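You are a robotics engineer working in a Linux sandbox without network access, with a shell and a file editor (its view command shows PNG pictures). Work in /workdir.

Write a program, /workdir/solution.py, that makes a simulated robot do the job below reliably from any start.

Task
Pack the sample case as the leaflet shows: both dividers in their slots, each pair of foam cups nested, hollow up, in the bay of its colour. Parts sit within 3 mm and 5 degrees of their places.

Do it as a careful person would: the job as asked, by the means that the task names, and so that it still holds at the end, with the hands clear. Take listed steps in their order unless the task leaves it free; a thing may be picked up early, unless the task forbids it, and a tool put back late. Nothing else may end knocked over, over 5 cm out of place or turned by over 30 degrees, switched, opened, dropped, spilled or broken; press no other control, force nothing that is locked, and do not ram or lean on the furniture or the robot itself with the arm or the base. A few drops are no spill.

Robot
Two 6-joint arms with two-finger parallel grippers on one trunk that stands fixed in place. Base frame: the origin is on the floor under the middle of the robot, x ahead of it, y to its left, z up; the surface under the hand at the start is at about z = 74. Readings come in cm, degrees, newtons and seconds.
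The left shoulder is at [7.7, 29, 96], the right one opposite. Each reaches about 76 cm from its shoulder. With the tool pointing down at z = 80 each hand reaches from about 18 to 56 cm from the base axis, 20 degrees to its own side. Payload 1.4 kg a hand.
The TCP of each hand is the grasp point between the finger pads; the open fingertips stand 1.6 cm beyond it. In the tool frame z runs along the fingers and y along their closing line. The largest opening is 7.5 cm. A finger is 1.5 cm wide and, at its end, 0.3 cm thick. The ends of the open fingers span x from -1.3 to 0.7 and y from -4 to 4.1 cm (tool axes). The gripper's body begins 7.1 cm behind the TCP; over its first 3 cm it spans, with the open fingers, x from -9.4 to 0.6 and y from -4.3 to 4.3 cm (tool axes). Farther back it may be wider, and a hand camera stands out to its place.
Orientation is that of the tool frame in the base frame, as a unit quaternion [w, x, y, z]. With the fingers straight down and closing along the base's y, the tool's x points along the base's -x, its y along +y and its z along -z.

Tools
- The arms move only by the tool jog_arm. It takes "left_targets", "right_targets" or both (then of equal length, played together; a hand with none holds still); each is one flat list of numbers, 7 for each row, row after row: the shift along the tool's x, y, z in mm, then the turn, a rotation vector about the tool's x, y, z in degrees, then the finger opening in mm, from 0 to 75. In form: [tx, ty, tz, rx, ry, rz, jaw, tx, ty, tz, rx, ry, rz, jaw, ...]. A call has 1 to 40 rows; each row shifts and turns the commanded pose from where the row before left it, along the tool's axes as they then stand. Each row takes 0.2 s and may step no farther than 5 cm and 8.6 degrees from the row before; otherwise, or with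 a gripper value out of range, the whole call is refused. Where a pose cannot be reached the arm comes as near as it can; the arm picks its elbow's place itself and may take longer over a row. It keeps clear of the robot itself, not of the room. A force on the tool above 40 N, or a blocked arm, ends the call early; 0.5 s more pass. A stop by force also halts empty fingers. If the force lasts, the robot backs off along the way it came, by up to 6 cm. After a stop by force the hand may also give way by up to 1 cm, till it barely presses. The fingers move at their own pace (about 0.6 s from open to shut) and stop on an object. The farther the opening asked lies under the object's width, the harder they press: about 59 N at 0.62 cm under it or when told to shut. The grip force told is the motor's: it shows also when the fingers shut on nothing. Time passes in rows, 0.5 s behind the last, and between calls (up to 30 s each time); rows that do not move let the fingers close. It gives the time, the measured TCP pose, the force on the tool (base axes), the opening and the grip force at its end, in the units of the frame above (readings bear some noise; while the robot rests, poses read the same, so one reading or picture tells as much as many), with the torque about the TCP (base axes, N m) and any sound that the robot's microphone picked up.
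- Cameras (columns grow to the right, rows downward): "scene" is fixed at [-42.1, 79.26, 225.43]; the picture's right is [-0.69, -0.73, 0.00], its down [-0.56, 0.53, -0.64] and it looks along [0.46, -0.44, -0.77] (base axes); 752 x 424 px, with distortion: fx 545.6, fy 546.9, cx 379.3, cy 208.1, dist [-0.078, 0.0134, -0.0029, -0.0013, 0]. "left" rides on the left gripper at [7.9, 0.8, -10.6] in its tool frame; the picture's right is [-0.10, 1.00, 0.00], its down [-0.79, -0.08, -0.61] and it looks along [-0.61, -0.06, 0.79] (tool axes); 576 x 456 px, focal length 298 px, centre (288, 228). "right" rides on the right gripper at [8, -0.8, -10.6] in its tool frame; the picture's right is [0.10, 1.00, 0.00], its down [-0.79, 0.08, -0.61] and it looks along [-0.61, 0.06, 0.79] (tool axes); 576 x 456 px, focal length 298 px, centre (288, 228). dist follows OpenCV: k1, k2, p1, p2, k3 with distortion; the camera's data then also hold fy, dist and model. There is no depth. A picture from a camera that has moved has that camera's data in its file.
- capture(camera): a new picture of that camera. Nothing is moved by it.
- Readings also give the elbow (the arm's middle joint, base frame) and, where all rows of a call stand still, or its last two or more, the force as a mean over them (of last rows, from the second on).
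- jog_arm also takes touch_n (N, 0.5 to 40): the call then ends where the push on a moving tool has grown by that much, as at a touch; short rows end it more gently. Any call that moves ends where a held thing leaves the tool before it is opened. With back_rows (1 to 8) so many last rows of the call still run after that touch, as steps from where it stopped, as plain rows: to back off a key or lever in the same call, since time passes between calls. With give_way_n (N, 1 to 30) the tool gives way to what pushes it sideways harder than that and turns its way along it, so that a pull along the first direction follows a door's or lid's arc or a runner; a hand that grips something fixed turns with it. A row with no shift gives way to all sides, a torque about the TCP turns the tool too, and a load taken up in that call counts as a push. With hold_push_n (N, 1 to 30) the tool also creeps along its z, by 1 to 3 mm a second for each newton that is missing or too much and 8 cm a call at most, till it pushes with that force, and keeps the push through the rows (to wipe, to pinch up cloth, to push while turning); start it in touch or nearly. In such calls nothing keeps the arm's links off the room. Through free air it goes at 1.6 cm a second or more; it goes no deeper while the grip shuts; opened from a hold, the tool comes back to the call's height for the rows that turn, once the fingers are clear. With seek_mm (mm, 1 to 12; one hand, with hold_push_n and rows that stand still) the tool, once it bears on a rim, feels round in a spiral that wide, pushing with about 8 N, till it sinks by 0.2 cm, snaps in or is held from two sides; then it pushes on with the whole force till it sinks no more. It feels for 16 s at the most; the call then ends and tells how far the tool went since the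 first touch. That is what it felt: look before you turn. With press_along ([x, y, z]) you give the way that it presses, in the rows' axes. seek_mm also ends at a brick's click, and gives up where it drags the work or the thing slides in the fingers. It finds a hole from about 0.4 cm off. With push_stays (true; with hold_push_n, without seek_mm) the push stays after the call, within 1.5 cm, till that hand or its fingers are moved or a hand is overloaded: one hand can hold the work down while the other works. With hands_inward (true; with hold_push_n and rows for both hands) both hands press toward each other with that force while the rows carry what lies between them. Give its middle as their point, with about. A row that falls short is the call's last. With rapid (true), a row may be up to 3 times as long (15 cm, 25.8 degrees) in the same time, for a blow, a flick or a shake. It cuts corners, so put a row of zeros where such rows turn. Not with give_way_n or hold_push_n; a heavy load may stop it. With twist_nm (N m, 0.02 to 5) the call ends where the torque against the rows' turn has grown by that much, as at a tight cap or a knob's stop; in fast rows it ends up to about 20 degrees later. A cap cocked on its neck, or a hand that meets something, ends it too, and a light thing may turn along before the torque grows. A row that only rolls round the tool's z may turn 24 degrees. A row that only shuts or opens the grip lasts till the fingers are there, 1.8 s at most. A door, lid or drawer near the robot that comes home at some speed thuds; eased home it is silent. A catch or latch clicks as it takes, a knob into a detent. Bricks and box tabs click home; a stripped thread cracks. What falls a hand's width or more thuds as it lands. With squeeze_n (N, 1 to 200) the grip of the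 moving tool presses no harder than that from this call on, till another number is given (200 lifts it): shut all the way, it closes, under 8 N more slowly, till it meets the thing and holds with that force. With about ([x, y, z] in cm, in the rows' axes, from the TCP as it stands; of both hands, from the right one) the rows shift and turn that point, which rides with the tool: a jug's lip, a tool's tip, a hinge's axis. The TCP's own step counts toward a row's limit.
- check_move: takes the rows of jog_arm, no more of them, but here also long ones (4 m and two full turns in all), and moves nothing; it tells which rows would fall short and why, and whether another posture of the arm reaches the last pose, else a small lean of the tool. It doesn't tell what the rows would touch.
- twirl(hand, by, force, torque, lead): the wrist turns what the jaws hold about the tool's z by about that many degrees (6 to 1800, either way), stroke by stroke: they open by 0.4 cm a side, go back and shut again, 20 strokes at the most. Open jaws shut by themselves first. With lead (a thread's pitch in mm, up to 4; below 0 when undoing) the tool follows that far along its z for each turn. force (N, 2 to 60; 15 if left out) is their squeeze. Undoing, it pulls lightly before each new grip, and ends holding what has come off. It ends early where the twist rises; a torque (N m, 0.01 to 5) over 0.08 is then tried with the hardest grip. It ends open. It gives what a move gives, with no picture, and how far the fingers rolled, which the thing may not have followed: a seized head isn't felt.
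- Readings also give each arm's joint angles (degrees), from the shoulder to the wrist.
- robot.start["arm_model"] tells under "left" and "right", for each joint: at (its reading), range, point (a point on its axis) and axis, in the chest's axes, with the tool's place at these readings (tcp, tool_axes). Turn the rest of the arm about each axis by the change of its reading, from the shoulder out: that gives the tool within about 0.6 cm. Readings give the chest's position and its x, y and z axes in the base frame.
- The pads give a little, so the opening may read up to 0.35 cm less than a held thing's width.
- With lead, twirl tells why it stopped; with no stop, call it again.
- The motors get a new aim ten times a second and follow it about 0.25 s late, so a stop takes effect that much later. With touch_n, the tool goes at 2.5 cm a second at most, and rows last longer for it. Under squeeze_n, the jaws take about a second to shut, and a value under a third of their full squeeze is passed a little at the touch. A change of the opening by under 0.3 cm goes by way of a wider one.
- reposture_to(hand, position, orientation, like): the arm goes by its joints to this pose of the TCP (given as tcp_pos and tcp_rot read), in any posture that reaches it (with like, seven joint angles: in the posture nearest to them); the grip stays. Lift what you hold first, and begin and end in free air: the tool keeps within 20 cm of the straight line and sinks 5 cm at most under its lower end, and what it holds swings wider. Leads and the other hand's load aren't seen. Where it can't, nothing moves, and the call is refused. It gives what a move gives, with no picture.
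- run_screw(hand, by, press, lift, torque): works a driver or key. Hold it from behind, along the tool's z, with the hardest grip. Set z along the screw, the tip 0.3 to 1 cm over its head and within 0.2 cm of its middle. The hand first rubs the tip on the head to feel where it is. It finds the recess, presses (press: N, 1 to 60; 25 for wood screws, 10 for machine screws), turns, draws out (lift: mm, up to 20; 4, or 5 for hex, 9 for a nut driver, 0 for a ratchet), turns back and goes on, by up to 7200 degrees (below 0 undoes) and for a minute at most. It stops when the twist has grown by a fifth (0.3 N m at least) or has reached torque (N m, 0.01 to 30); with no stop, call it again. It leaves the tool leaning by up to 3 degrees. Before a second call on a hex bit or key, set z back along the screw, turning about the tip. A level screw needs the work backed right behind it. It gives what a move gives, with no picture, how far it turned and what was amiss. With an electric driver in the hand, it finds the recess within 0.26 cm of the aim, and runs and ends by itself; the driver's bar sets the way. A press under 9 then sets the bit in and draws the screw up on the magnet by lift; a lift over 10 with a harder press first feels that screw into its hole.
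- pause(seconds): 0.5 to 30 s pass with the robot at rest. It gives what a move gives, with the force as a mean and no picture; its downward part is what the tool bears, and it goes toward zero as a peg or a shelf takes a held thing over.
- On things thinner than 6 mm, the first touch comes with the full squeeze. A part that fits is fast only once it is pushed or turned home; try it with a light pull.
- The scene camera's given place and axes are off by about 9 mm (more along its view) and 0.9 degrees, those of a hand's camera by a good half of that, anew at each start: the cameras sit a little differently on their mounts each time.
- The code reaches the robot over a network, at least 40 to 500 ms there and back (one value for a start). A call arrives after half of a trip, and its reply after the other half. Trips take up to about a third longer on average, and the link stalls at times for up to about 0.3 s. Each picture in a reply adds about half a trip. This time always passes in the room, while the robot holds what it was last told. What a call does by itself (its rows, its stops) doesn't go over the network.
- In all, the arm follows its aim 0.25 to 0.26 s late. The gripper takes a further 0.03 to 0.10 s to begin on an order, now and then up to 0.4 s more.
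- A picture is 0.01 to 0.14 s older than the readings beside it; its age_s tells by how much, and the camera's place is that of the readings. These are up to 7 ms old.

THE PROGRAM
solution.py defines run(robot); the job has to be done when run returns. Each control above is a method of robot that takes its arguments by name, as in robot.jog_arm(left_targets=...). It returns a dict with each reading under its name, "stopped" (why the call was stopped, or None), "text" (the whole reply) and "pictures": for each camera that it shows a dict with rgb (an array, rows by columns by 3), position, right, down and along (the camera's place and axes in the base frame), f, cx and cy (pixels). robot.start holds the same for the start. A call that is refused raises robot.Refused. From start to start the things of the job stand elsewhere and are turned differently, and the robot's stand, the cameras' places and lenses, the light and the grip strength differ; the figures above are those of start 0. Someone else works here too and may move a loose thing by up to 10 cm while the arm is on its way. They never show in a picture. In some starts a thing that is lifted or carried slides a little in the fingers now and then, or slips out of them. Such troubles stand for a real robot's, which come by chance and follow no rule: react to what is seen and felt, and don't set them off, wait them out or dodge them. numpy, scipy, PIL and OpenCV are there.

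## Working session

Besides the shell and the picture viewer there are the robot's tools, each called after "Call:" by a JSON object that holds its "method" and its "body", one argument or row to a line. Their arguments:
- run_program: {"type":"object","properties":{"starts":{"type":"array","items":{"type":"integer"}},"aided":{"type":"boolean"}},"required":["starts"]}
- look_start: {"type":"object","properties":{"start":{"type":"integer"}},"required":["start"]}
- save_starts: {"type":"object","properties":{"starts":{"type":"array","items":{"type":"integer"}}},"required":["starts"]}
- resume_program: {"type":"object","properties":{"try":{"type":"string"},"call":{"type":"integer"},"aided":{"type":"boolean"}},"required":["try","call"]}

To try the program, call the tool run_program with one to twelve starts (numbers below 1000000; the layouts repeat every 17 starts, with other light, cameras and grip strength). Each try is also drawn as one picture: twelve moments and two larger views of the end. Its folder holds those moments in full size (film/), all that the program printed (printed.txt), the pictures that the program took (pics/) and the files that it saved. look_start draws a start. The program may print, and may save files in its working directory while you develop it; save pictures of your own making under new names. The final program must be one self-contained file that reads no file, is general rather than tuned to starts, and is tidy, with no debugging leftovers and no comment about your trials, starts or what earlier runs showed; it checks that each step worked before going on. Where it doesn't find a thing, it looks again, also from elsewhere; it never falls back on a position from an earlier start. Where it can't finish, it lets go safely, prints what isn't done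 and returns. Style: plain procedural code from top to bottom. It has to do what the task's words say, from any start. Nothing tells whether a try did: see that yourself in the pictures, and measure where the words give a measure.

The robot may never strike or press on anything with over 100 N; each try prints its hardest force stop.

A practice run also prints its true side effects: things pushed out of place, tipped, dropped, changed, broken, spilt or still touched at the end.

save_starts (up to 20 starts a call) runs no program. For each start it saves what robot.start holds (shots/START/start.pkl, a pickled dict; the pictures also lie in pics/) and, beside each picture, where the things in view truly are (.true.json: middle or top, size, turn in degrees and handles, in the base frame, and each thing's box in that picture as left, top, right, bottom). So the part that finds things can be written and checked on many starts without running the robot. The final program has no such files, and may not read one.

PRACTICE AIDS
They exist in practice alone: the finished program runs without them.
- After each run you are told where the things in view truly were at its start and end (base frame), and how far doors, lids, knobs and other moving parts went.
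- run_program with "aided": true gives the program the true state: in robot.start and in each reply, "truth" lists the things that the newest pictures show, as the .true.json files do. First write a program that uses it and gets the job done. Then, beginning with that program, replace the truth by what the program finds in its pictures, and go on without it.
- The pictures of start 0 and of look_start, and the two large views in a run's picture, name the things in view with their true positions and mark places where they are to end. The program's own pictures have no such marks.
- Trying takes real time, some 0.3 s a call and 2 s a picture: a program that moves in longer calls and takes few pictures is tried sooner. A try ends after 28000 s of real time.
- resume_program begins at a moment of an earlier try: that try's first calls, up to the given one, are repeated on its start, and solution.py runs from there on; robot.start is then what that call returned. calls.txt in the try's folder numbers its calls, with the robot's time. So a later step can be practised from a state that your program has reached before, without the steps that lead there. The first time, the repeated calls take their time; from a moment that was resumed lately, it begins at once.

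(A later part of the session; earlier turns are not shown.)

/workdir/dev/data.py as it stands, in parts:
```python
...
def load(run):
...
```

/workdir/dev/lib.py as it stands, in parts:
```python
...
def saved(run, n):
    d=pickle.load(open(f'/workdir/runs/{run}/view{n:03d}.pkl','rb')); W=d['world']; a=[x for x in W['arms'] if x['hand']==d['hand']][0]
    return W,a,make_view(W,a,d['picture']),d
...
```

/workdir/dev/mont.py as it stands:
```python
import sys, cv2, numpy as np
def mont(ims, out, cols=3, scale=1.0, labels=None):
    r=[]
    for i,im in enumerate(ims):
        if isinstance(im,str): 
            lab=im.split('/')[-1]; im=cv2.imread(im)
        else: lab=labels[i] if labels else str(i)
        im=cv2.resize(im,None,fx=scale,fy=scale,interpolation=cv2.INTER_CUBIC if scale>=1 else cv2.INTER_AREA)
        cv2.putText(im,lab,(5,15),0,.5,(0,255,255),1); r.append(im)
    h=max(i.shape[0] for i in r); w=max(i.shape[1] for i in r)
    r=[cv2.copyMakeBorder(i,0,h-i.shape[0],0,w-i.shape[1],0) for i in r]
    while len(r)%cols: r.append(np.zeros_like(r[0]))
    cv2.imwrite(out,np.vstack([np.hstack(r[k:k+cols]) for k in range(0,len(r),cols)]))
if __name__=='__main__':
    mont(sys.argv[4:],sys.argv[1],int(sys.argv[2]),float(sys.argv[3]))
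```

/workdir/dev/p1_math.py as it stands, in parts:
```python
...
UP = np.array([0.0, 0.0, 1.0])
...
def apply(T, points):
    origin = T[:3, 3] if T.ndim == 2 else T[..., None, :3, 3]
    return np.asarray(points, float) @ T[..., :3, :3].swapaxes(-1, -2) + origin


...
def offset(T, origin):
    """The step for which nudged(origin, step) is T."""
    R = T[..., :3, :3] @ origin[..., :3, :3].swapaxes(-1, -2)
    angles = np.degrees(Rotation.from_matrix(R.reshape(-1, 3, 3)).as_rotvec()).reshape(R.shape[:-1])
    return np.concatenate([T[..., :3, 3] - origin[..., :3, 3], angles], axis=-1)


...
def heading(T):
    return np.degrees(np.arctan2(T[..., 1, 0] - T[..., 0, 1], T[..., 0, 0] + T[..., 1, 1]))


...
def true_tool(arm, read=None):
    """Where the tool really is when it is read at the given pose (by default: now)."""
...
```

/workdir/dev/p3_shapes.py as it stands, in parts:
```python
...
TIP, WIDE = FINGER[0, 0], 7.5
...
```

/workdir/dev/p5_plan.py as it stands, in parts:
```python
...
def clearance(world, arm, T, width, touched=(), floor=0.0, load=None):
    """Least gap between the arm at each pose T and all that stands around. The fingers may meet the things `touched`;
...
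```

View /workdir/tmp/m.png

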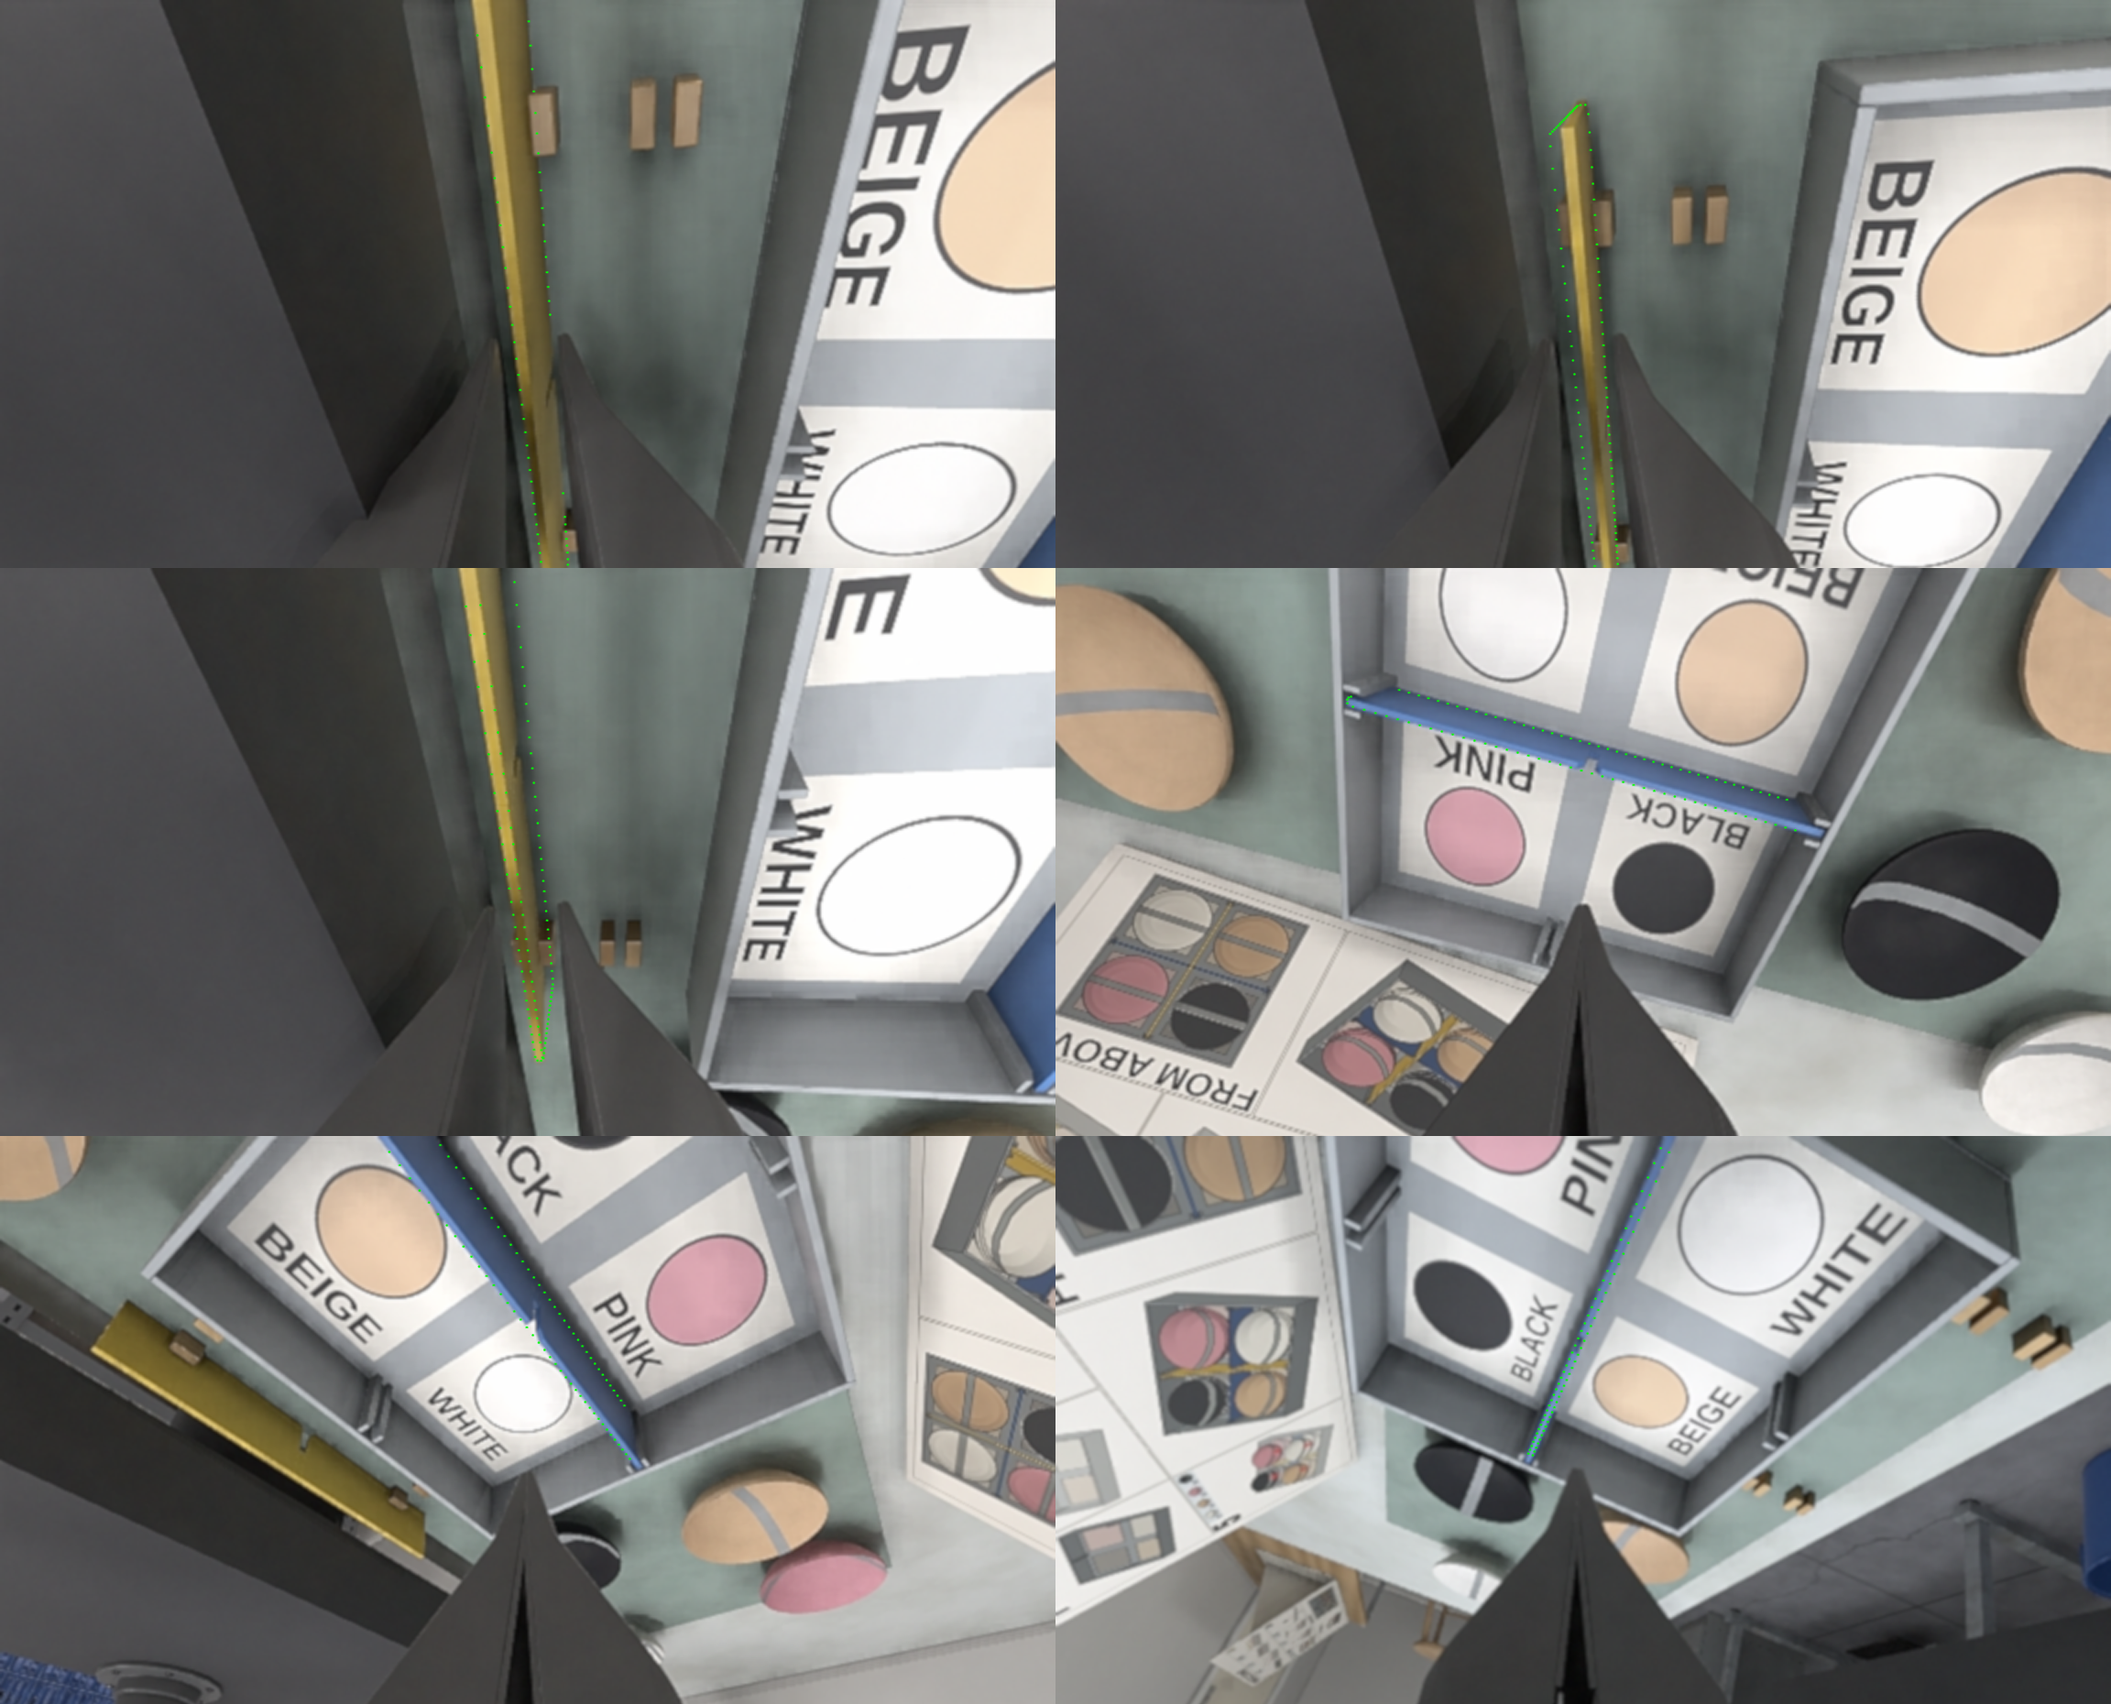

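```bash
cd /workdir/dev; cat > /tmp/a.py <<'EOF'
from lib import *
run,lo,hi=sys.argv[1],int(sys.argv[2]),int(sys.argv[3])
J=pickle.load(open(f'../runs/{run}/jogs.pkl','rb'))
W,a,v,d=saved(run,lo); print('platform',W['platform'][:3,3],heading(W['platform']), 'case',W['case']['pose'][:3,3], [t['centre'] for t in d['truth'] if t['name']=='sample case'])
for j in J:
    if lo<j[0]<=hi+1 and j[1]==a['hand']:
        T=true_tool(a,j[9]); print(j[0],j[2],j[3],'step',offset(j[8],j[7])[:3],'miss',offset(j[9],j[8]),'tip',apply(T,TIP*UP),'gap %.2f'%clearance(W,a,T,1.5,W['things'][:2]),'q',j[6].round())
EOF
PYTHONPATH=.:$PYTHONPATH python3 /tmp/a.py 021_start56 34 35; grep "move yellow" ../runs/0{19,20,21}_start{39,56,48,31}/log.txt 2>/dev/null; for r in 021_start39 021_start48; do n=$(grep -A1 "move yellow" ../runs/$r/log.txt | grep -o "view [0-9]*" | head -1 | cut -d' ' -f2); PYTHONPATH=.:$PYTHONPATH python3 /tmp/a.py $r $n $((n+1)); done
```

```text
platform [-0.   -0.    0.11] 0.7856183021851465 case [37.46  5.53  0.08] [[36.0, 5.5, 77.3]]
35 3 0 step [ 0.05 -0.22 -1.87] miss [ 0.09 -0.14  0.11 -0.34 -0.37  0.17] tip [19.36  8.85  5.01] gap 1.02 q [-58.  19. 109.  59.  -5. -31.]
35 1 1 step [-0.09  0.12 -0.09] miss [-0.01 -0.   -0.08  0.09  0.08  0.14] tip [19.24  8.99  4.82] gap 0.87 q [-58.  20. 109.  60.  -6. -31.]
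36 3 0 step [-0.33 -0.01 -1.91] miss [ 0.62 -0.08  0.35 -0.1  -1.13  0.12] tip [19.57  8.91  3.28] gap 0.75 q [-58.  22. 110.  55.  -5. -31.]
36 1 1 step [-0.56  0.07 -0.32] miss [ 0.56 -0.07  0.32 -0.09 -1.02  0.11] tip [19.57  8.91  3.28] gap 0.75 q [-58.  22. 110.  55.  -5. -31.]
36 1 1 step [-0.5   0.06 -0.28] miss [ 0.49 -0.06  0.28 -0.08 -0.91  0.09] tip [19.56  8.91  3.28] gap 0.75 q [-58.  22. 110.  55.  -5. -31.]
36 1 1 step [-0.43  0.05 -0.25] miss [ 0.43 -0.04  0.24 -0.07 -0.79  0.08] tip [19.56  8.92  3.27] gap 0.74 q [-58.  22. 110.  55.  -5. -31.]
36 1 1 step [-0.37  0.04 -0.21] miss [ 0.37 -0.04  0.21 -0.06 -0.68  0.07] tip [19.56  8.92  3.27] gap 0.74 q [-58.  22. 110.  55.  -5. -31.]
36 1 1 step [-0.37  0.04 -0.21] miss [ 0.37 -0.04  0.21 -0.06 -0.68  0.07] tip [19.56  8.92  3.27] gap 0.74 q [-58.  22. 110.  55.  -5. -31.]
36 1 1 step [-0.37  0.04 -0.21] miss [ 0.37 -0.04  0.21 -0.06 -0.68  0.07] tip [19.56  8.92  3.27] gap 0.74 q [-58.  22. 110.  55.  -5. -31.]
36 1 1 step [-0.37  0.04 -0.21] miss [ 0.37 -0.04  0.2  -0.06 -0.68  0.07] tip [19.56  8.92  3.26] gap 0.73 q [-58.  22. 110.  55.  -5. -31.]
36 1 1 step [-0.37  0.04 -0.2 ] miss [ 0.37 -0.04  0.2  -0.06 -0.68  0.07] tip [19.56  8.92  3.26] gap 0.73 q [-58.  22. 110.  55.  -5. -31.]
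36 0 2 step [0. 0. 0.] miss [0. 0. 0. 0. 0. 0.] tip [19.56  8.92  3.26] gap 0.73 q [-58.  22. 110.  55.  -5. -31.]
36 4 0 step [0.19 0.02 1.58] miss [-0.37  0.27 -0.22  0.41  0.71  0.08] tip [19.36  9.21  4.6 ] gap 0.91 q [-58.  20. 109.  59.  -5. -31.]
36 2 0 step [ 0.59 -0.25  2.07] miss [-0.16 -0.07  0.06  0.1   0.35  0.25] tip [19.8   8.86  6.75] gap 1.89 q [-57.  18. 107.  64.  -5. -31.]
36 0 1 step [0. 0. 0.] miss [-0.01 -0.03  0.01  0.    0.    0.  ] tip [19.79  8.83  6.76] gap 1.88 q [-57.  18. 107.  64.  -5. -31.]
36 18 1 step [16.79 -2.27 11.38] miss [-0.14  0.02  0.06 -0.52 -0.08 -0.63] tip [37.19  7.04 18.7 ] gap 13.65 q [-29.  30.  60.  91.  -4.  49.]
../runs/019_start31/log.txt:move yellow divider right 9.6 1.1
../runs/020_start39/log.txt:move yellow divider left 8.07 1.5
../runs/020_start56/log.txt:move yellow divider left 8.19 1.5
../runs/020_start48/log.txt:move yellow divider right 9.28 1.5
../runs/020_start31/log.txt:move yellow divider right 9.53 1.1
../runs/021_start39/log.txt:move yellow divider left 8.01 1.5
../runs/021_start56/log.txt:move yellow divider left 4.3 1.5
../runs/021_start56/log.txt:move yellow divider left 5.01 1.5
../runs/021_start56/log.txt:move yellow divider left 5.09 1.5
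../runs/021_start56/log.txt:move yellow divider right 5.97 1.5
../runs/021_start48/log.txt:move yellow divider right 9.32 1.5
platform [ 1.52 -0.    0.13] 0.49261269329548446 case [37.5   5.6   0.08] [[36.0, 5.5, 77.3]]
41 3 0 step [-0.79 -0.45 -1.77] miss [ 0.07 -0.1   0.16 -0.28 -0.2   0.13] tip [19.47  9.05  5.19] gap 0.74 q [-48.  20. 109.  61. -20. -40.]
41 1 1 step [-0.06  0.09 -0.15] miss [-0.11  0.03 -0.03 -0.17 -0.26  0.1 ] tip [19.3   9.17  5.01] gap 0.57 q [-48.  20. 110.  60. -20. -40.]
42 3 0 step [-0.53 -0.35 -1.86] miss [ 0.05 -0.03 -0.03  0.19 -0.09 -0.25] tip [18.79  8.8   3.11] gap 0.32 q [-50.  23. 111.  56. -20. -39.]
42 1 1 step [-0.04  0.02  0.02] miss [ 0.03  0.01 -0.03  0.05  0.26  0.03] tip [18.78  8.83  3.1 ] gap 0.32 q [-50.  23. 111.  56. -21. -39.]
42 0 3 step [0. 0. 0.] miss [ 0.37  0.04 -0.02  0.01 -1.15 -0.11] tip [19.18  8.87  3.09] gap 0.64 q [-49.  23. 111.  56. -20. -39.]
42 6 0 step [ 0.06  0.04 -0.11] miss [-0.08 -0.08 -0.04 -0.34  0.38 -0.28] tip [19.28  8.73  3.07] gap -0.27 q [-54.  17. 117.  48. -13. -35.]
42 1 1 step [0.07 0.07 0.04] miss [-0.06 -0.07 -0.03 -0.11  0.2   0.06] tip [19.3   8.73  3.08] gap -0.28 q [-54.  17. 117.  48. -13. -34.]
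42 1 1 step [0.06 0.07 0.02] miss [-0.04 -0.04 -0.02 -0.19  0.11  0.04] tip [19.32  8.76  3.08] gap -0.26 q [-54.  17. 117.  48. -13. -34.]
42 3 0 step [0.07 0.08 2.82] miss [-0.2   0.2  -0.09  0.63  0.18  0.36] tip [19.16  9.03  5.79] gap -0.15 q [-54.  13. 115.  55. -13. -34.]
42 3 0 step [ 2.34 -0.25  0.3 ] miss [-0.02 -0.06  0.16  0.02 -0.1   0.21] tip [21.59  8.76  6.26] gap 2.26 q [-50.  15. 111.  57. -13. -38.]
42 10 0 step [0.09 0.15 9.32] miss [ 0.06  0.04 -0.07  0.26 -0.03  0.18] tip [21.68  8.87 15.52] gap 5.25 q [-50.   6.  98.  79. -13. -38.]
42 0 2 step [0. 0. 0.] miss [ 0.01 -0.01  0.    0.    0.    0.  ] tip [21.69  8.86 15.52] gap 5.26 q [-50.   7.  98.  79. -13. -38.]
platform [ 0.03 -0.    0.08] -1.488305593414946 case [36.24  5.7   0.01] [[36.0, 5.5, 77.3]]
39 3 0 step [-0.75 -0.06 -1.98] miss [-0.1  -0.13  0.1   0.14  0.22  0.36] tip [18.14  0.3   5.11] gap 0.83 q [58. 32. 90. 63. 23. 29.]
39 1 1 step [ 0.09  0.12 -0.09] miss [-0.07 -0.05 -0.1   0.08  0.23  0.08] tip [18.16  0.37  4.92] gap 0.84 q [58. 33. 90. 62. 23. 29.]
39 1 1 step [0.06 0.05 0.07] miss [-0.04  0.06 -0.1   0.1  -0.04 -0.17] tip [18.18  0.49  4.89] gap 0.86 q [58. 33. 90. 62. 23. 29.]
39 1 1 step [ 0.04 -0.04  0.09] miss [ 0.07  0.14  0.1  -0.08  0.01 -0.07] tip [18.29  0.59  5.08] gap 0.97 q [58. 33. 89. 63. 23. 29.]
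39 1 1 step [-0.03 -0.09 -0.04] miss [ 0.07  0.06  0.04  0.13  0.   -0.1 ] tip [18.33  0.56  5.08] gap 1.01 q [58. 33. 89. 63. 23. 29.]
40 3 0 step [-0.73  0.21 -1.92] miss [-0.08 -0.22  0.13 -0.03  0.12 -0.04] tip [17.52  0.51  3.29] gap 0.41 q [59. 34. 92. 58. 23. 28.]
40 1 1 step [ 0.07  0.2  -0.12] miss [-0.   -0.07 -0.1  -0.02 -0.07  0.04] tip [17.59  0.64  3.07] gap 0.52 q [59. 35. 91. 58. 23. 28.]
40 1 1 step [0.01 0.07 0.07] miss [ 0.04  0.08  0.    0.25 -0.14  0.13] tip [17.64  0.79  3.14] gap 0.55 q [59. 35. 91. 58. 23. 28.]
40 0 3 step [0. 0. 0.] miss [ 0.23  0.07  0.03 -0.08 -0.41  0.07] tip [17.89  0.87  3.17] gap 0.77 q [59. 35. 91. 58. 22. 28.]
40 6 0 step [ 0.14 -0.18 -0.11] miss [-0.25  0.18 -0.07  0.45  0.57 -0.07] tip [17.96  0.93  3.05] gap -0.16 q [63. 30. 97. 51. 15. 24.]
40 1 1 step [ 0.23 -0.17  0.06] miss [-0.1   0.09 -0.08  0.22  0.37 -0.22] tip [18.1   0.84  3.03] gap -0.04 q [63. 30. 97. 51. 15. 24.]
40 1 1 step [ 0.1  -0.08  0.07] miss [-0.06  0.06 -0.04 -0.19  0.1  -0.07] tip [18.14  0.81  3.06] gap -0.03 q [63. 30. 96. 52. 14. 24.]
40 3 0 step [ 0.11 -0.14  2.87] miss [ 0.15 -0.28 -0.07 -0.89 -0.53 -0.17] tip [18.4   0.43  5.84] gap 0.42 q [63. 27. 94. 58. 13. 24.]
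40 4 0 step [3.16 0.27 0.25] miss [ 0.04 -0.08  0.04  0.16 -0.52  0.22] tip [21.66  0.66  6.17] gap 2.03 q [58. 29. 89. 60. 14. 29.]
40 10 0 step [ 0.03 -0.11  9.48] miss [ 0.   -0.02 -0.07 -0.32  0.14  0.23] tip [21.6   0.7  15.54] gap 6.15 q [58. 23. 76. 81. 14. 30.]
40 0 2 step [0. 0. 0.] miss [ 0.01  0.01  0.    0.08 -0.08 -0.01] tip [21.62  0.72 15.54] gap 6.16 q [58. 23. 76. 80. 14. 29.]
```

```bash
cd /workdir/dev && ls && wc -l p*.py && cat p9_track.py
```

```text
base.py
build.sh
data.py
dbg.py
e1.py
e2.py
edge.py
lib.py
mkres.py
mont.py
move.py
old
p1_math.py
p2_move.py
p3_shapes.py
p4_see.py
p5_plan.py
p6_calib.py
p7_find.py
p8_grip.py
p9_track.py
pa_handle.py
pb_main.py
res.py
sub.py
t1.py
t10.py
t11.py
t12.py
t13.py
t14.py
t15.py
t16.py
t17.py
t18.py
t19.py
t2.py
t20.py
t21.py
t22.py
t23.py
t24.py
t25.py
t26.py
t27.py
t28.py
t3.py
t30.py
t31.py
t32.py
t33.py
t34.py
t35.py
t36.py
t37.py
t38.py
t39.py
t4.py
t40.py
t41.py
t42.py
t43.py
t44.py
t45.py
t46.py
t47.py
t48.py
t49.py
t5.py
t50.py
t51.py
t52.py
t53.py
t54.py
t55.py
t56.py
t6.py
t60.py
t61.py
t62.py
t63.py
t64.py
t65.py
t66.py
t67.py
t68.py
t69.py
t7.py
t70.py
t71.py
t72.py
t73.py
t74.py
t75.py
t76.py
t77.py
t8.py
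t9.py
tr.py
v.py
x3.py
x4.py
x5.py
x6.py
x7.py
x8.py
  219 p1_math.py
   89 p2_move.py
   86 p3_shapes.py
  242 p4_see.py
  165 p5_plan.py
  106 p6_calib.py
  200 p7_find.py
  193 p8_grip.py
  221 p9_track.py
  241 pa_handle.py
  160 pb_main.py
 1922 total


# ---------------------------------------------------------------- keeping track of things

AIMED_AT, ACCEPTED = 0.23, 0.3


def make_things():
    """A thing's pose is None while it is missing. `packed` is None until it has been inspected where it now is."""
    things = [dict(kind='divider', name=name) for name in DIVIDERS]
    things += [dict(kind='cup', name=name, bay=bay) for bay, name in enumerate(BAY_NAMES) for _ in (0, 1)]
    return [dict(thing, pose=None, carrier=None, last=None, packed=None, failed=[], retries=0) for thing in things]


def called(thing):
    return f"{thing['name']} {thing['kind']}"


def lose(thing):
    thing.update(last=place_of(thing)[:3, 3], pose=None, carrier=None, packed=None)


def mistrust(world, thing):
    """Have a thing looked for again before it is next touched."""
    if thing['carrier'] is world['case']:
        thing['packed'] = None
    else:
        lose(thing)


def bay_of(view, fit):
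    """The bay whose colour disc is most like the cup that was fitted."""
    return np.argmin(length((fit['tone'] + [0.12, 0, 0] - view['discs']) * [0.6, 1, 1]))


def has_colour(view, fit, thing):
    return thing['kind'] == 'divider' or bay_of(view, fit) == thing['bay']


def merit(fit):
    return fit['good'] * fit['share'] * fit['count']


def fit_thing(world, views, T, weight, thing, reaches=NARROW):
    if thing['kind'] == 'cup':
        fit = fit_cup(world, views, T, weight, thing, reaches)
        return dict(fit, good=good_cup(fit, 35, 0.58 if is_held(thing) else 0.7))
    fit = fit_divider(world, views, T, weight, thing, reaches)
    return dict(fit, good=good_divider(fit, 12))


def sight_case(world, view):
    """The case's pose as this picture shows it, or None if it is not about where it was."""
    fits = []
    for x, y, wide in ((0, 0, ()), (0, 0, (20, 14, 10)), (0.4, 0, ()), (-0.4, 0, ()), (0, 0.4, ()), (0, -0.4, ())):
        T = levelled(world['case']['pose']) @ shift(x, y)
        fits.append(fit_case(world, view, T, wide + (7, 5, 3, 2, 2), loose([0.3, 0.3, 0.2], [0.4, 0.4, 0.7])))
        if fits[-1]['least'] > 0.72:
            break
    fit = max(fits, key=lambda fit: fit['count'] * (1.1 if fit is fits[0] else 1))
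    log('   case', offset(fit['pose'], world['case']['pose']), fit['count'], fit['share'], fit['least'], len(fits))
    return fit['pose'] if fit['share'] > 0.6 and fit['least'] > 0.45 else None


def at_rest(world, view, fit, cup):
    """A cup's pose from its fit; one that is nearly level is taken to stand on its foot."""
    T = fit['pose']
    if tilt_of(T) < 7:
        T = levelled(T @ shift(z=CUP_TOP), T[2, 3])
        T = fit_cup(world, [view], T, loose([0.5, 0.5, 0.3], [0.1, 0.1, 5]), cup, (4, 3, 2))['pose']
    return T


def notice(world, view):
    """Note the cups and the missing dividers that the picture shows."""
    fits = cups_in(world, view)
    if any(t['packed'] for t in world['things']) and any(t['pose'] is None for t in world['things'][2:]):
        for bay in apply(world['case']['pose'], BAYS):
            fit = fallen_cup(world, view, bay) if in_sight(view, ring(3, CASE_TOP, 6) + bay).any() else None
            if fit and tilt_of(fit['pose']) > 15:
                fits = [f for f in fits if length((f['pose'] - fit['pose'])[:3] @ [0, 0, CUP_TOP, 1]) > 3] + [fit]
    for fit in fits:
        pair = [t for t in world['things'] if t.get('bay') == bay_of(view, fit)]
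        distances = [5 if t['pose'] is None else length(place_of(t)[:3, 3] - fit['pose'][:3, 3]) for t in pair]
        for distance, k in sorted(zip(distances, range(2))):
            cup = pair[k]
            if cup['carrier'] is None:
                put(cup, at_rest(world, view, fit, cup))
                log('   noticed', cup['name'], distance, cup['pose'][:3, 3], tilt_of(cup['pose']))
            if cup['carrier'] is None or distance < 4:
                break
    for divider in world['things'][:2]:
        fit = divider_in(world, view, divider) if divider['pose'] is None else None
        if fit:
            put(divider, fit['pose'])
            log('   noticed', divider['name'], fit['pose'][:3, 3], heading(fit['pose']), tilt_of(fit['pose']))


def look_at(world, target, slants=(0, 10, 20, 30, 40), distances=(30, 34), toward=None):
    """A picture of the target, taken by a free hand and, if given, looking about toward that heading; or None."""
    distance, slant, yaw, twist = grid(distances, slants, np.arange(-180, 180, 15), [0, 20, -20])
    askew = wrap(yaw, 90) / 80 if toward is None else wrap(yaw - toward) / 40
    penalty = np.abs(slant - slants[0]) / 25 + np.abs(distance - distances[0]) / 20 + np.abs(askew)
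    for arm in world['arms'] if target[1] > 0 else world['arms'][::-1]:
        poses = viewpoints(arm, target, distance, slant, yaw, twist)
        if arm['thing'] is None and (joint_room(arm, reading_for(arm, poses)) > 5).any():
            take_over(world, arm)
            if travel(world, arm, best_first(world, arm, poses, penalty), jaw=0):
                return look(world, arm)
    return None


def survey(world, wanted, enough=all):
    """Look over the table until enough of the wanted things are found, first near where one was last."""
    spots = [(-16, 0), (-8, 24), (-11, 41), (8, 39), (-8, -24), (-11, -41), (8, -39), (8, 21), (8, -21), (0, 0)]
    spots = apply(world['home'], [(x, y, 2) for x, y in spots])
    for near in [thing['last'] for thing in wanted if thing['last'] is not None][:1]:
        spots = np.vstack([[near[0], near[1], 2], spots[np.argsort(length(spots - near))]])
    views = []
    for slants, spot in itertools.product(((0, 10, 20, 30, 40), (40, 30, 20)), spots):
        if enough(thing['pose'] is not None for thing in wanted):
            break
        view = look_at(world, spot, slants, (34, 30))
        if view is not None:
            notice(world, view)
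            views.append(view)
    return views


def find_case(world):
    """Look at the case from above, and search for it if it has been moved. Gives the picture."""
    for x, y in ((0, 0), (0, 12), (0, -12), (-10, 0)):
        view = look_at(world, world['case']['pose'][:3, 3] + [x, y, 2], (15, 25, 35), (34, 30, 38))
        if view is not None:
            case = sight_case(world, view)
            if case is None:
                fit = search_case(world, view, 0)
                case = fit['pose'] if convincing(fit) else None
            if case is not None:
                world['case']['pose'] = case
                return view
    raise Trouble('the case is not to be seen')


def measure(world, view, thing):
    """The pose of a thing that the picture shows near where it was thought to be, or None."""
    before = place_of(thing)
    fits = [fit_thing(world, [view], before, loose(0.4, 3), thing)]
    if thing['kind'] == 'cup':
        fits[0]['good'] = good_cup(fits[0], 35, 0.62)
        if fits[0]['good'] * fits[0]['share'] < 0.8:
            fits += [fit_thing(world, [view], fit['pose'], loose(0.4, 3), thing) for fit in cups_in(world, view)
                     if length(fit['pose'][:3, 3] - before[:3, 3]) < 5.5]
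    merits = [merit(fit) * (1.15 if fit is fits[0] else 1) if fit['good'] and has_colour(view, fit, thing) else 0 for fit in fits]
    log('   measured', called(thing), [(f['count'], round(f['share'], 2)) for f in fits])
    return fits[np.argmax(merits)]['pose'] if max(merits) else None


def sort_stack(world, cup):
    """A cup in the case shows by its height whether its twin stands under it, and by its wall's centre, where."""
    other, (x, y, z) = twin(world, cup), apply(cup['pose'], CUP_BALL * UP)
    under = any(t is other for t in nested_with(world, cup, place_of(cup))) and not is_held(other)
    if z > FLOOR + CUP_BALL + NESTED / 2 and (under or other['pose'] is None):
        yaw = heading(inverse(world['case']['pose']) @ place_of(other if under else cup))
        other.update(carrier=world['case'], pose=shift(x, y, FLOOR) @ turn(z=yaw))
    elif under:
        lose(other)


def inspect(world, view, thing, limit=None):
    """Measure a thing in the case and note whether it sits within `limit` of its place; by default that is tight at
    first and wider with each retry. Tells whether the thing was seen."""
    limit = min(AIMED_AT + 0.015 * thing['retries'], ACCEPTED - 0.02) if limit is None else limit
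    T = measure(world, view, thing)
    if T is None:
        log('INSPECT unseen', called(thing))
        return False
    put(thing, T, world['case'])
    if thing['kind'] == 'cup':
        sort_stack(world, thing)
    place = nearest_place(world, thing)
    goal = place_of(place)
    if thing['kind'] == 'divider':
        marks, extra = [[-9, 0, 2], [9, 0, 2]], 0.05
    elif place['layer']:
        marks, extra = np.outer([0, 1.8, CUP_BALL], UP), np.array([0.04, 0, 0])
    else:
        marks, extra = np.outer([2.5], UP), 0
    misses = apply(T, marks) - apply(goal, marks)
    misses = np.maximum(length(misses[:, :2]) - extra, np.abs(misses[:, 2]) - 0.1)
    thing['packed'] = bool(misses.max() < limit and apart(T, goal)[1] < 2.1 + 8 * limit)
    if thing['packed'] and thing['kind'] == 'divider':
        thing['pose'] = place['pose']
    log('INSPECT', called(thing), place['layer'], thing['packed'], misses, offset(T, goal))
    return True


def inspect_closely(world, thing, limit=None):
    """Inspect a thing in the case from the side, from one viewpoint after another until it is seen."""
    middle = place_of(thing)[:3, 3]
    first = heading(place_of(thing)) + 70 if thing['kind'] == 'divider' else -90 * np.sign(middle[1])
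    for toward in first + np.array([0, 120, 240]):
        slants, distances = ((20, 30, 40), (21, 24, 28)) if thing['kind'] == 'cup' else ((35, 45, 25), (28, 32))
        view = look_at(world, middle + 2 * UP, slants, distances, toward)
        case = None if view is None else sight_case(world, view)
        if case is not None:
            world['case']['pose'] = case
            if inspect(world, view, thing, limit):
                return
    lose(thing)


def review(world):
    """Find the case anew, check what is packed and not covered, and note what else has got into the picture."""
    view = find_case(world)
    exposed = [thing for thing in world['things'] if thing['packed'] and not covered(world, thing)]
    doubtful = [thing for thing in exposed if not (inspect(world, view, thing, ACCEPTED) and thing['packed'])]
    for thing in doubtful:
        inspect_closely(world, thing, ACCEPTED)
    if not all(thing['packed'] for thing in world['things']):
        notice(world, view)
```

```bash
cd /workdir/dev && cat p7_find.py
```

```text
# ---------------------------------------------------------------- finding cups and dividers

# For each divider: the colour mix that rises toward it, its tint, and its heading in the case.
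DIVIDERS = {'blue': dict(key=np.array([-0.7, -0.3, 1.0]), tint=[-0.5, -0.9], yaw=90),
            'yellow': dict(key=np.array([0.5, 0.5, -1.0]), tint=[0.25, 0.9], yaw=0)}


def bowl_points(x, y):
    return stack(x, y, np.interp(np.hypot(x, y), *CUP_INSIDE.T))


def through_mouth(points, eye):
    """Which points inside a cup can be seen from the eye, both in the cup's frame."""
    rise = eye[..., 2:] - points[..., 2:]
    crossing = points + (eye - points) * (CUP_TOP - points[..., 2:]) / np.where(np.abs(rise) < 1e-6, 1e-6, rise)
    return (length(crossing[..., :2]) < CUP_RADIUS - 0.2) & (eye[..., 2] > CUP_TOP)


def cup_tone(view, T, boxes=(), cups=()):
    """The usual tone of the inside of a cup at T, or None where too little of it shows."""
    points = bowl_points(*np.vstack([ring(r, 0, 24) for r in (2, 3, 4)])[:, :2].T)
    points = apply(T, points[through_mouth(points, apply(inverse(T), view['pose'][:3, 3]))])
    points = points[in_sight(view, points, boxes, cups)] if len(points) else points
    return np.median(tone(sample(view['image'], project(view, points))), axis=0) if len(points) > 8 else None


def cup_edges(T, view):
    """A cup's outline along its rim and along its wall, the borders of its stripe, and the soft edge of its near rim."""
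    eye = apply(inverse(T), view['pose'][:3, 3])
    uv = project(view, apply(T, CUP_HULL))
    hull = CUP_HULL[cv2.convexHull(uv.astype(np.float32), returnPoints=False)[:, 0]]
    ahead = np.roll(hull, -1, 0) - hull
    long = length(ahead) > 0.9
    points = np.vstack([hull, hull[long] + ahead[long] / 2])
    outline = np.c_[points, unit(np.vstack([np.cross(UP, hull), ahead[long]])), 2.3 * UP - points]
    on_rim = points[:, 2] > CUP_TOP - 0.01
    stripe = []
    for side in (-1, 1):
        line = bowl_points(np.arange(-4.65, 4.7, 0.3), side * STRIPE)
        rows = np.c_[line, unit(np.gradient(line, axis=0)), np.tile([0, side, 0], (len(line), 1))]
        stripe.append(rows[through_mouth(line, eye)])
    near = CUP_RIM[length(CUP_RIM[:, None, :3] - points[on_rim]).min(1, initial=9) > 0.3]
    return [moved_edges(T, edges) for edges in (outline[on_rim], outline[~on_rim], np.vstack(stripe), near)]


def fit_cup(world, views, T, weight, cup=None, reaches=NARROW):
    """Fit a cup. One that is nested shows no wall of its own, so that its near rim has to stand in."""
    boxes, known = solids(world, [cup])
    cups = [other for other in known if length(other[:3, 3] - T[:3, 3]) > 5]
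    nested = cup is not None and any(length(other[:3, 3] - T[:3, 3]) < 2.5 for other in known)

    def outline(T, view, reach):
        rim, wall, stripe, near = [visible(view, edges, boxes, cups) for edges in cup_edges(T, view)]
        inside = cup_tone(view, T, boxes, cups)
        parts = [(rim, None, inside), (stripe, None, inside)]
        if reach < (5 if nested else 3):
            parts.append((near, None, inside))
        if reach < 10 and not nested:
            parts.append((wall, None, None))
        return parts
    fit = fit_edges(T, views, outline, reaches, weight)
    fit['tone'] = cup_tone(views[0], fit['pose'], boxes, cups)
    fit['stripe'] = stripe_contrast(views[0], fit['pose'])
    return fit


def stripe_contrast(view, T):
    """How well the picture shows a stripe where a cup at T would have it."""
    x = np.arange(-4.2, 4.3, 0.6)
    lines = [bowl_points(x, y) for y in (0, -1, 1)]
    eye = apply(inverse(T), view['pose'][None, :3, 3])
    uv = [project(view, apply(T, line)) for line in lines]
    seen = through_mouth(lines[0], eye) & (sample(view['free'], uv[0]) > 0.9)
    middle, left, right = [tone(sample(view['image'], each)) for each in uv]
    contrast = np.minimum(length(middle - left), length(middle - right)) - 0.7 * length(left - right)
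    return (np.clip(contrast, 0, 0.3) * seen).sum(-1) / (seen.sum(-1) + 2)


def good_cup(fit, count=45, share=0.7):
    return fit['share'] > share and fit['count'] > count and fit['stripe'] > 0.025 and fit['tone'] is not None


def cup_near(world, view, T, cup=None):
    """The best fit of a cup whose rim appears about where that of a level cup at T would."""
    tilt, toward, yaw = grid([0, 14, 28], np.radians(np.arange(0, 360, 45)), np.arange(0, 180, 4))
    rim = shift(z=CUP_TOP - 0.4)
    poses = T @ rim @ turn(tilt * np.cos(toward), tilt * np.sin(toward)) @ turn(z=yaw) @ inverse(rim)
    contrast = stripe_contrast(view, poses)
    fits = []
    while len(fits) < 5 and contrast.max() > 0.015 and not any(good_cup(f) and f['share'] > 0.85 for f in fits):
        k = np.argmax(contrast * ((tilt == 0) | bool(fits)))
        fits.append(fit_cup(world, [view], poses[k], loose([2, 2, 0.7], [12, 12, 10]), cup))
        contrast[(tilt == tilt[k]) & ((toward == toward[k]) | (tilt == 0))] = 0
    return max(fits, key=lambda fit: fit['share'] * good_cup(fit), default=None)


def fallen_cup(world, view, spot):
    """The best fit of a cup that has fallen onto something near the spot and leans far over, or None."""
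    du, dv = gradients(view)
    field = ((du + 1j * dv) ** 2).sum(-1) / ((du ** 2 + dv ** 2).sum(-1) + 0.012 ** 2) * view['free']
    field = cv2.GaussianBlur(np.dstack([field.real, field.imag]), (0, 0), 1.8)
    x, y, z = grid(np.arange(-5.5, 5.6, 0.5), np.arange(-5.5, 5.6, 0.5), [4.5, 6, 7.5])
    guesses = []
    for tilt, toward in itertools.product((20, 33, 46, 59), np.radians(np.arange(0, 360, 20))):
        poses = pose(turn(tilt * np.cos(toward), tilt * np.sin(toward))[:3, :3], spot + stack(x, y, z)) @ shift(z=-CUP_TOP)
        uv = project(view, apply(poses, CUP_RIM[::3, :3]))
        along = unit(np.roll(uv, 1, 1) - np.roll(uv, -1, 1)) @ [1, -1j]
        support = -(sample(field, uv) @ [1, 1j] * along ** 2).real.mean(1)
        turned = poses[support.argmax()] @ turn(z=np.arange(0, 180, 4))
        contrast = stripe_contrast(view, turned)
        guesses.append((support.max() * np.sqrt(min(contrast.max(), 0.12)), turned[contrast.argmax()]))
    guesses.sort(key=lambda guess: -guess[0])
    fits = [fit_cup(world, [view], T, loose(1, 8), None, (12,) + NARROW) for score, T in guesses[:6] if score > 0.05]
    log('   fallen', spot, [round(float(g[0]), 2) for g in guesses[:6]], [(int(f['count']), round(float(f['share']), 2), round(float(f['stripe']), 3), int(tilt_of(f['pose']))) for f in fits])
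    return max(filter(good_cup, fits), key=lambda fit: fit['share'] * fit['count'], default=None)


def cups_in(world, view):
    """Fits of all the cups that stand in the picture."""
    found = []
    for score, T in search(view, [CUP_RIM], [0], 10):
        if score > 14 and all(length(T[:2, 3] - fit['pose'][:2, 3]) > 6 for fit in found):
            fit = cup_near(world, view, T)
            if fit and good_cup(fit) and -1.5 < fit['pose'][2, 3] < 5:
                found.append(fit)
    return found


def divider_edges(T, view):
    """The edges of a divider's outline and of its upper face, each marked toward the inside."""
    eye = apply(inverse(T), view['pose'][:3, 3])
    upper = np.argmax(np.abs(T[2, :3]))
    pixels = 2 * PLATE[[1, 2, 1]] * np.abs(eye) / (eye @ eye) * view['f']
    facing = (np.abs(eye) > PLATE) & ((pixels > 7) | [True, upper == 1, True])
    edges = []
    for axis, a, b in itertools.permutations(range(3)):
        for sa, sb in itertools.product((-1, 1), repeat=2):
            front, beside = facing[a] and sa * eye[a] > 0, facing[b] and sb * eye[b] > 0
            if front and (not beside or a == upper and pixels[a] > 4):
                start = PLATE * (sa * np.eye(3)[a] + sb * np.eye(3)[b] - np.eye(3)[axis])
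                step = (0.5, 0.1, 0.25)[axis]
                edges.append(edge(start, start + 2 * PLATE * np.eye(3)[axis], -sb * np.eye(3)[b], step))
    return moved_edges(T, np.vstack(edges))


def fit_divider(world, views, T, weight, divider, reaches=(10, 7, 5, 3, 2, 2)):
    boxes, cups = solids(world, [divider])

    def outline(T, view, reach):
        key = DIVIDERS[divider['name']]['key'] if reach > 2 else None
        return [(visible(view, divider_edges(T, view), boxes, cups), key, None)]
    return fit_edges(T, views, outline, reaches, weight)


def good_divider(fit, count=50):
    return fit['share'] > 0.7 and fit['count'] > count


def divider_colour(view, divider):
    """How strongly each pixel has the divider's colour."""
    along = unit(DIVIDERS[divider['name']]['tint'])
    tint = tone(view['image'])[..., 1:] - view['discs'][3, 1:]
    return np.clip(tint @ along - 2 * np.abs(tint @ [along[1], -along[0]]) - 0.22, 0, 0.2).astype(np.float32)


def divider_in(world, view, divider):
    """The best fit of the divider, standing or lying with both its ends in the picture, or None."""
    colour = divider_colour(view, divider)
    fits = []
    for middle in (shift(z=PLATE[2]), shift(z=PLATE[1]) @ turn(x=90)):
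        top = np.abs(middle[:3, :3] @ PLATE) * [[1, 1, 2], [-1, 1, 2], [-1, -1, 2], [1, -1, 2], [1, 1, 2]]
        outline = np.vstack([edge(a, b, UP) for a, b in zip(top, top[1:])])
        for score, T in search(dict(view, image=np.dstack([300 * colour] * 3)), [outline], np.arange(0, 180, 3), 3):
            if score < 10 or apply(inverse(world['home']), T[:3, 3])[0] > CASE_OUT + 2:
                continue
            T = T @ middle
            fit = fit_divider(world, [view], T, hinged(T, T, [1.5, 0.7, 0.3], [0.3, 0.5, 3]), divider)
            face = apply(fit['pose'], stack(*grid(np.linspace(-10.7, 10.7, 12), [0], [0.5, 2])))
            seen = in_sight(view, face, *solids(world, [divider]))
            coloured = seen & (sample(colour, project(view, face)) > 0)
            if good_divider(fit) and coloured[:2].any() and coloured[-2:].any() and coloured.sum() > 0.6 * seen.sum():
                fits.append(fit)
    return max(fits, key=lambda fit: fit['count'] * fit['share'], default=None)


def measure_platform(world, views):
    """Find the dark front face of the robot's platform, under whose edge things may stand."""
    half = PLATFORM[1]
    edges = np.vstack([edge([half[0], -30, z], [half[0], 30, z], -np.sign(z) * UP, 0.4) for z in (half[2], -half[2])])
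    expected = world['platform'] @ PLATFORM[0]
    fits = [fit_edges(shift(x) @ expected, [view], lambda T, view, _: [(visible(view, moved_edges(T, edges)), -GREY, None)],
                      (8, 5, 3, 2), loose([1, 0.01, 0.15], [0.2, 0.01, 1]))
            for view in views for x in np.arange(-2, 2.1, 0.5)]
    shifts, support = np.array([[fit['pose'][0, 3] - expected[0, 3], fit['count'] * fit['share']] for fit in fits]).T
    votes = support * (np.abs(shifts[:, None] - shifts) < 0.35)
    best = votes[votes.sum(1).argmax()]
    if best.sum() > 80:
        world['platform'] = shift(np.average(shifts, weights=best)) @ world['platform']
```

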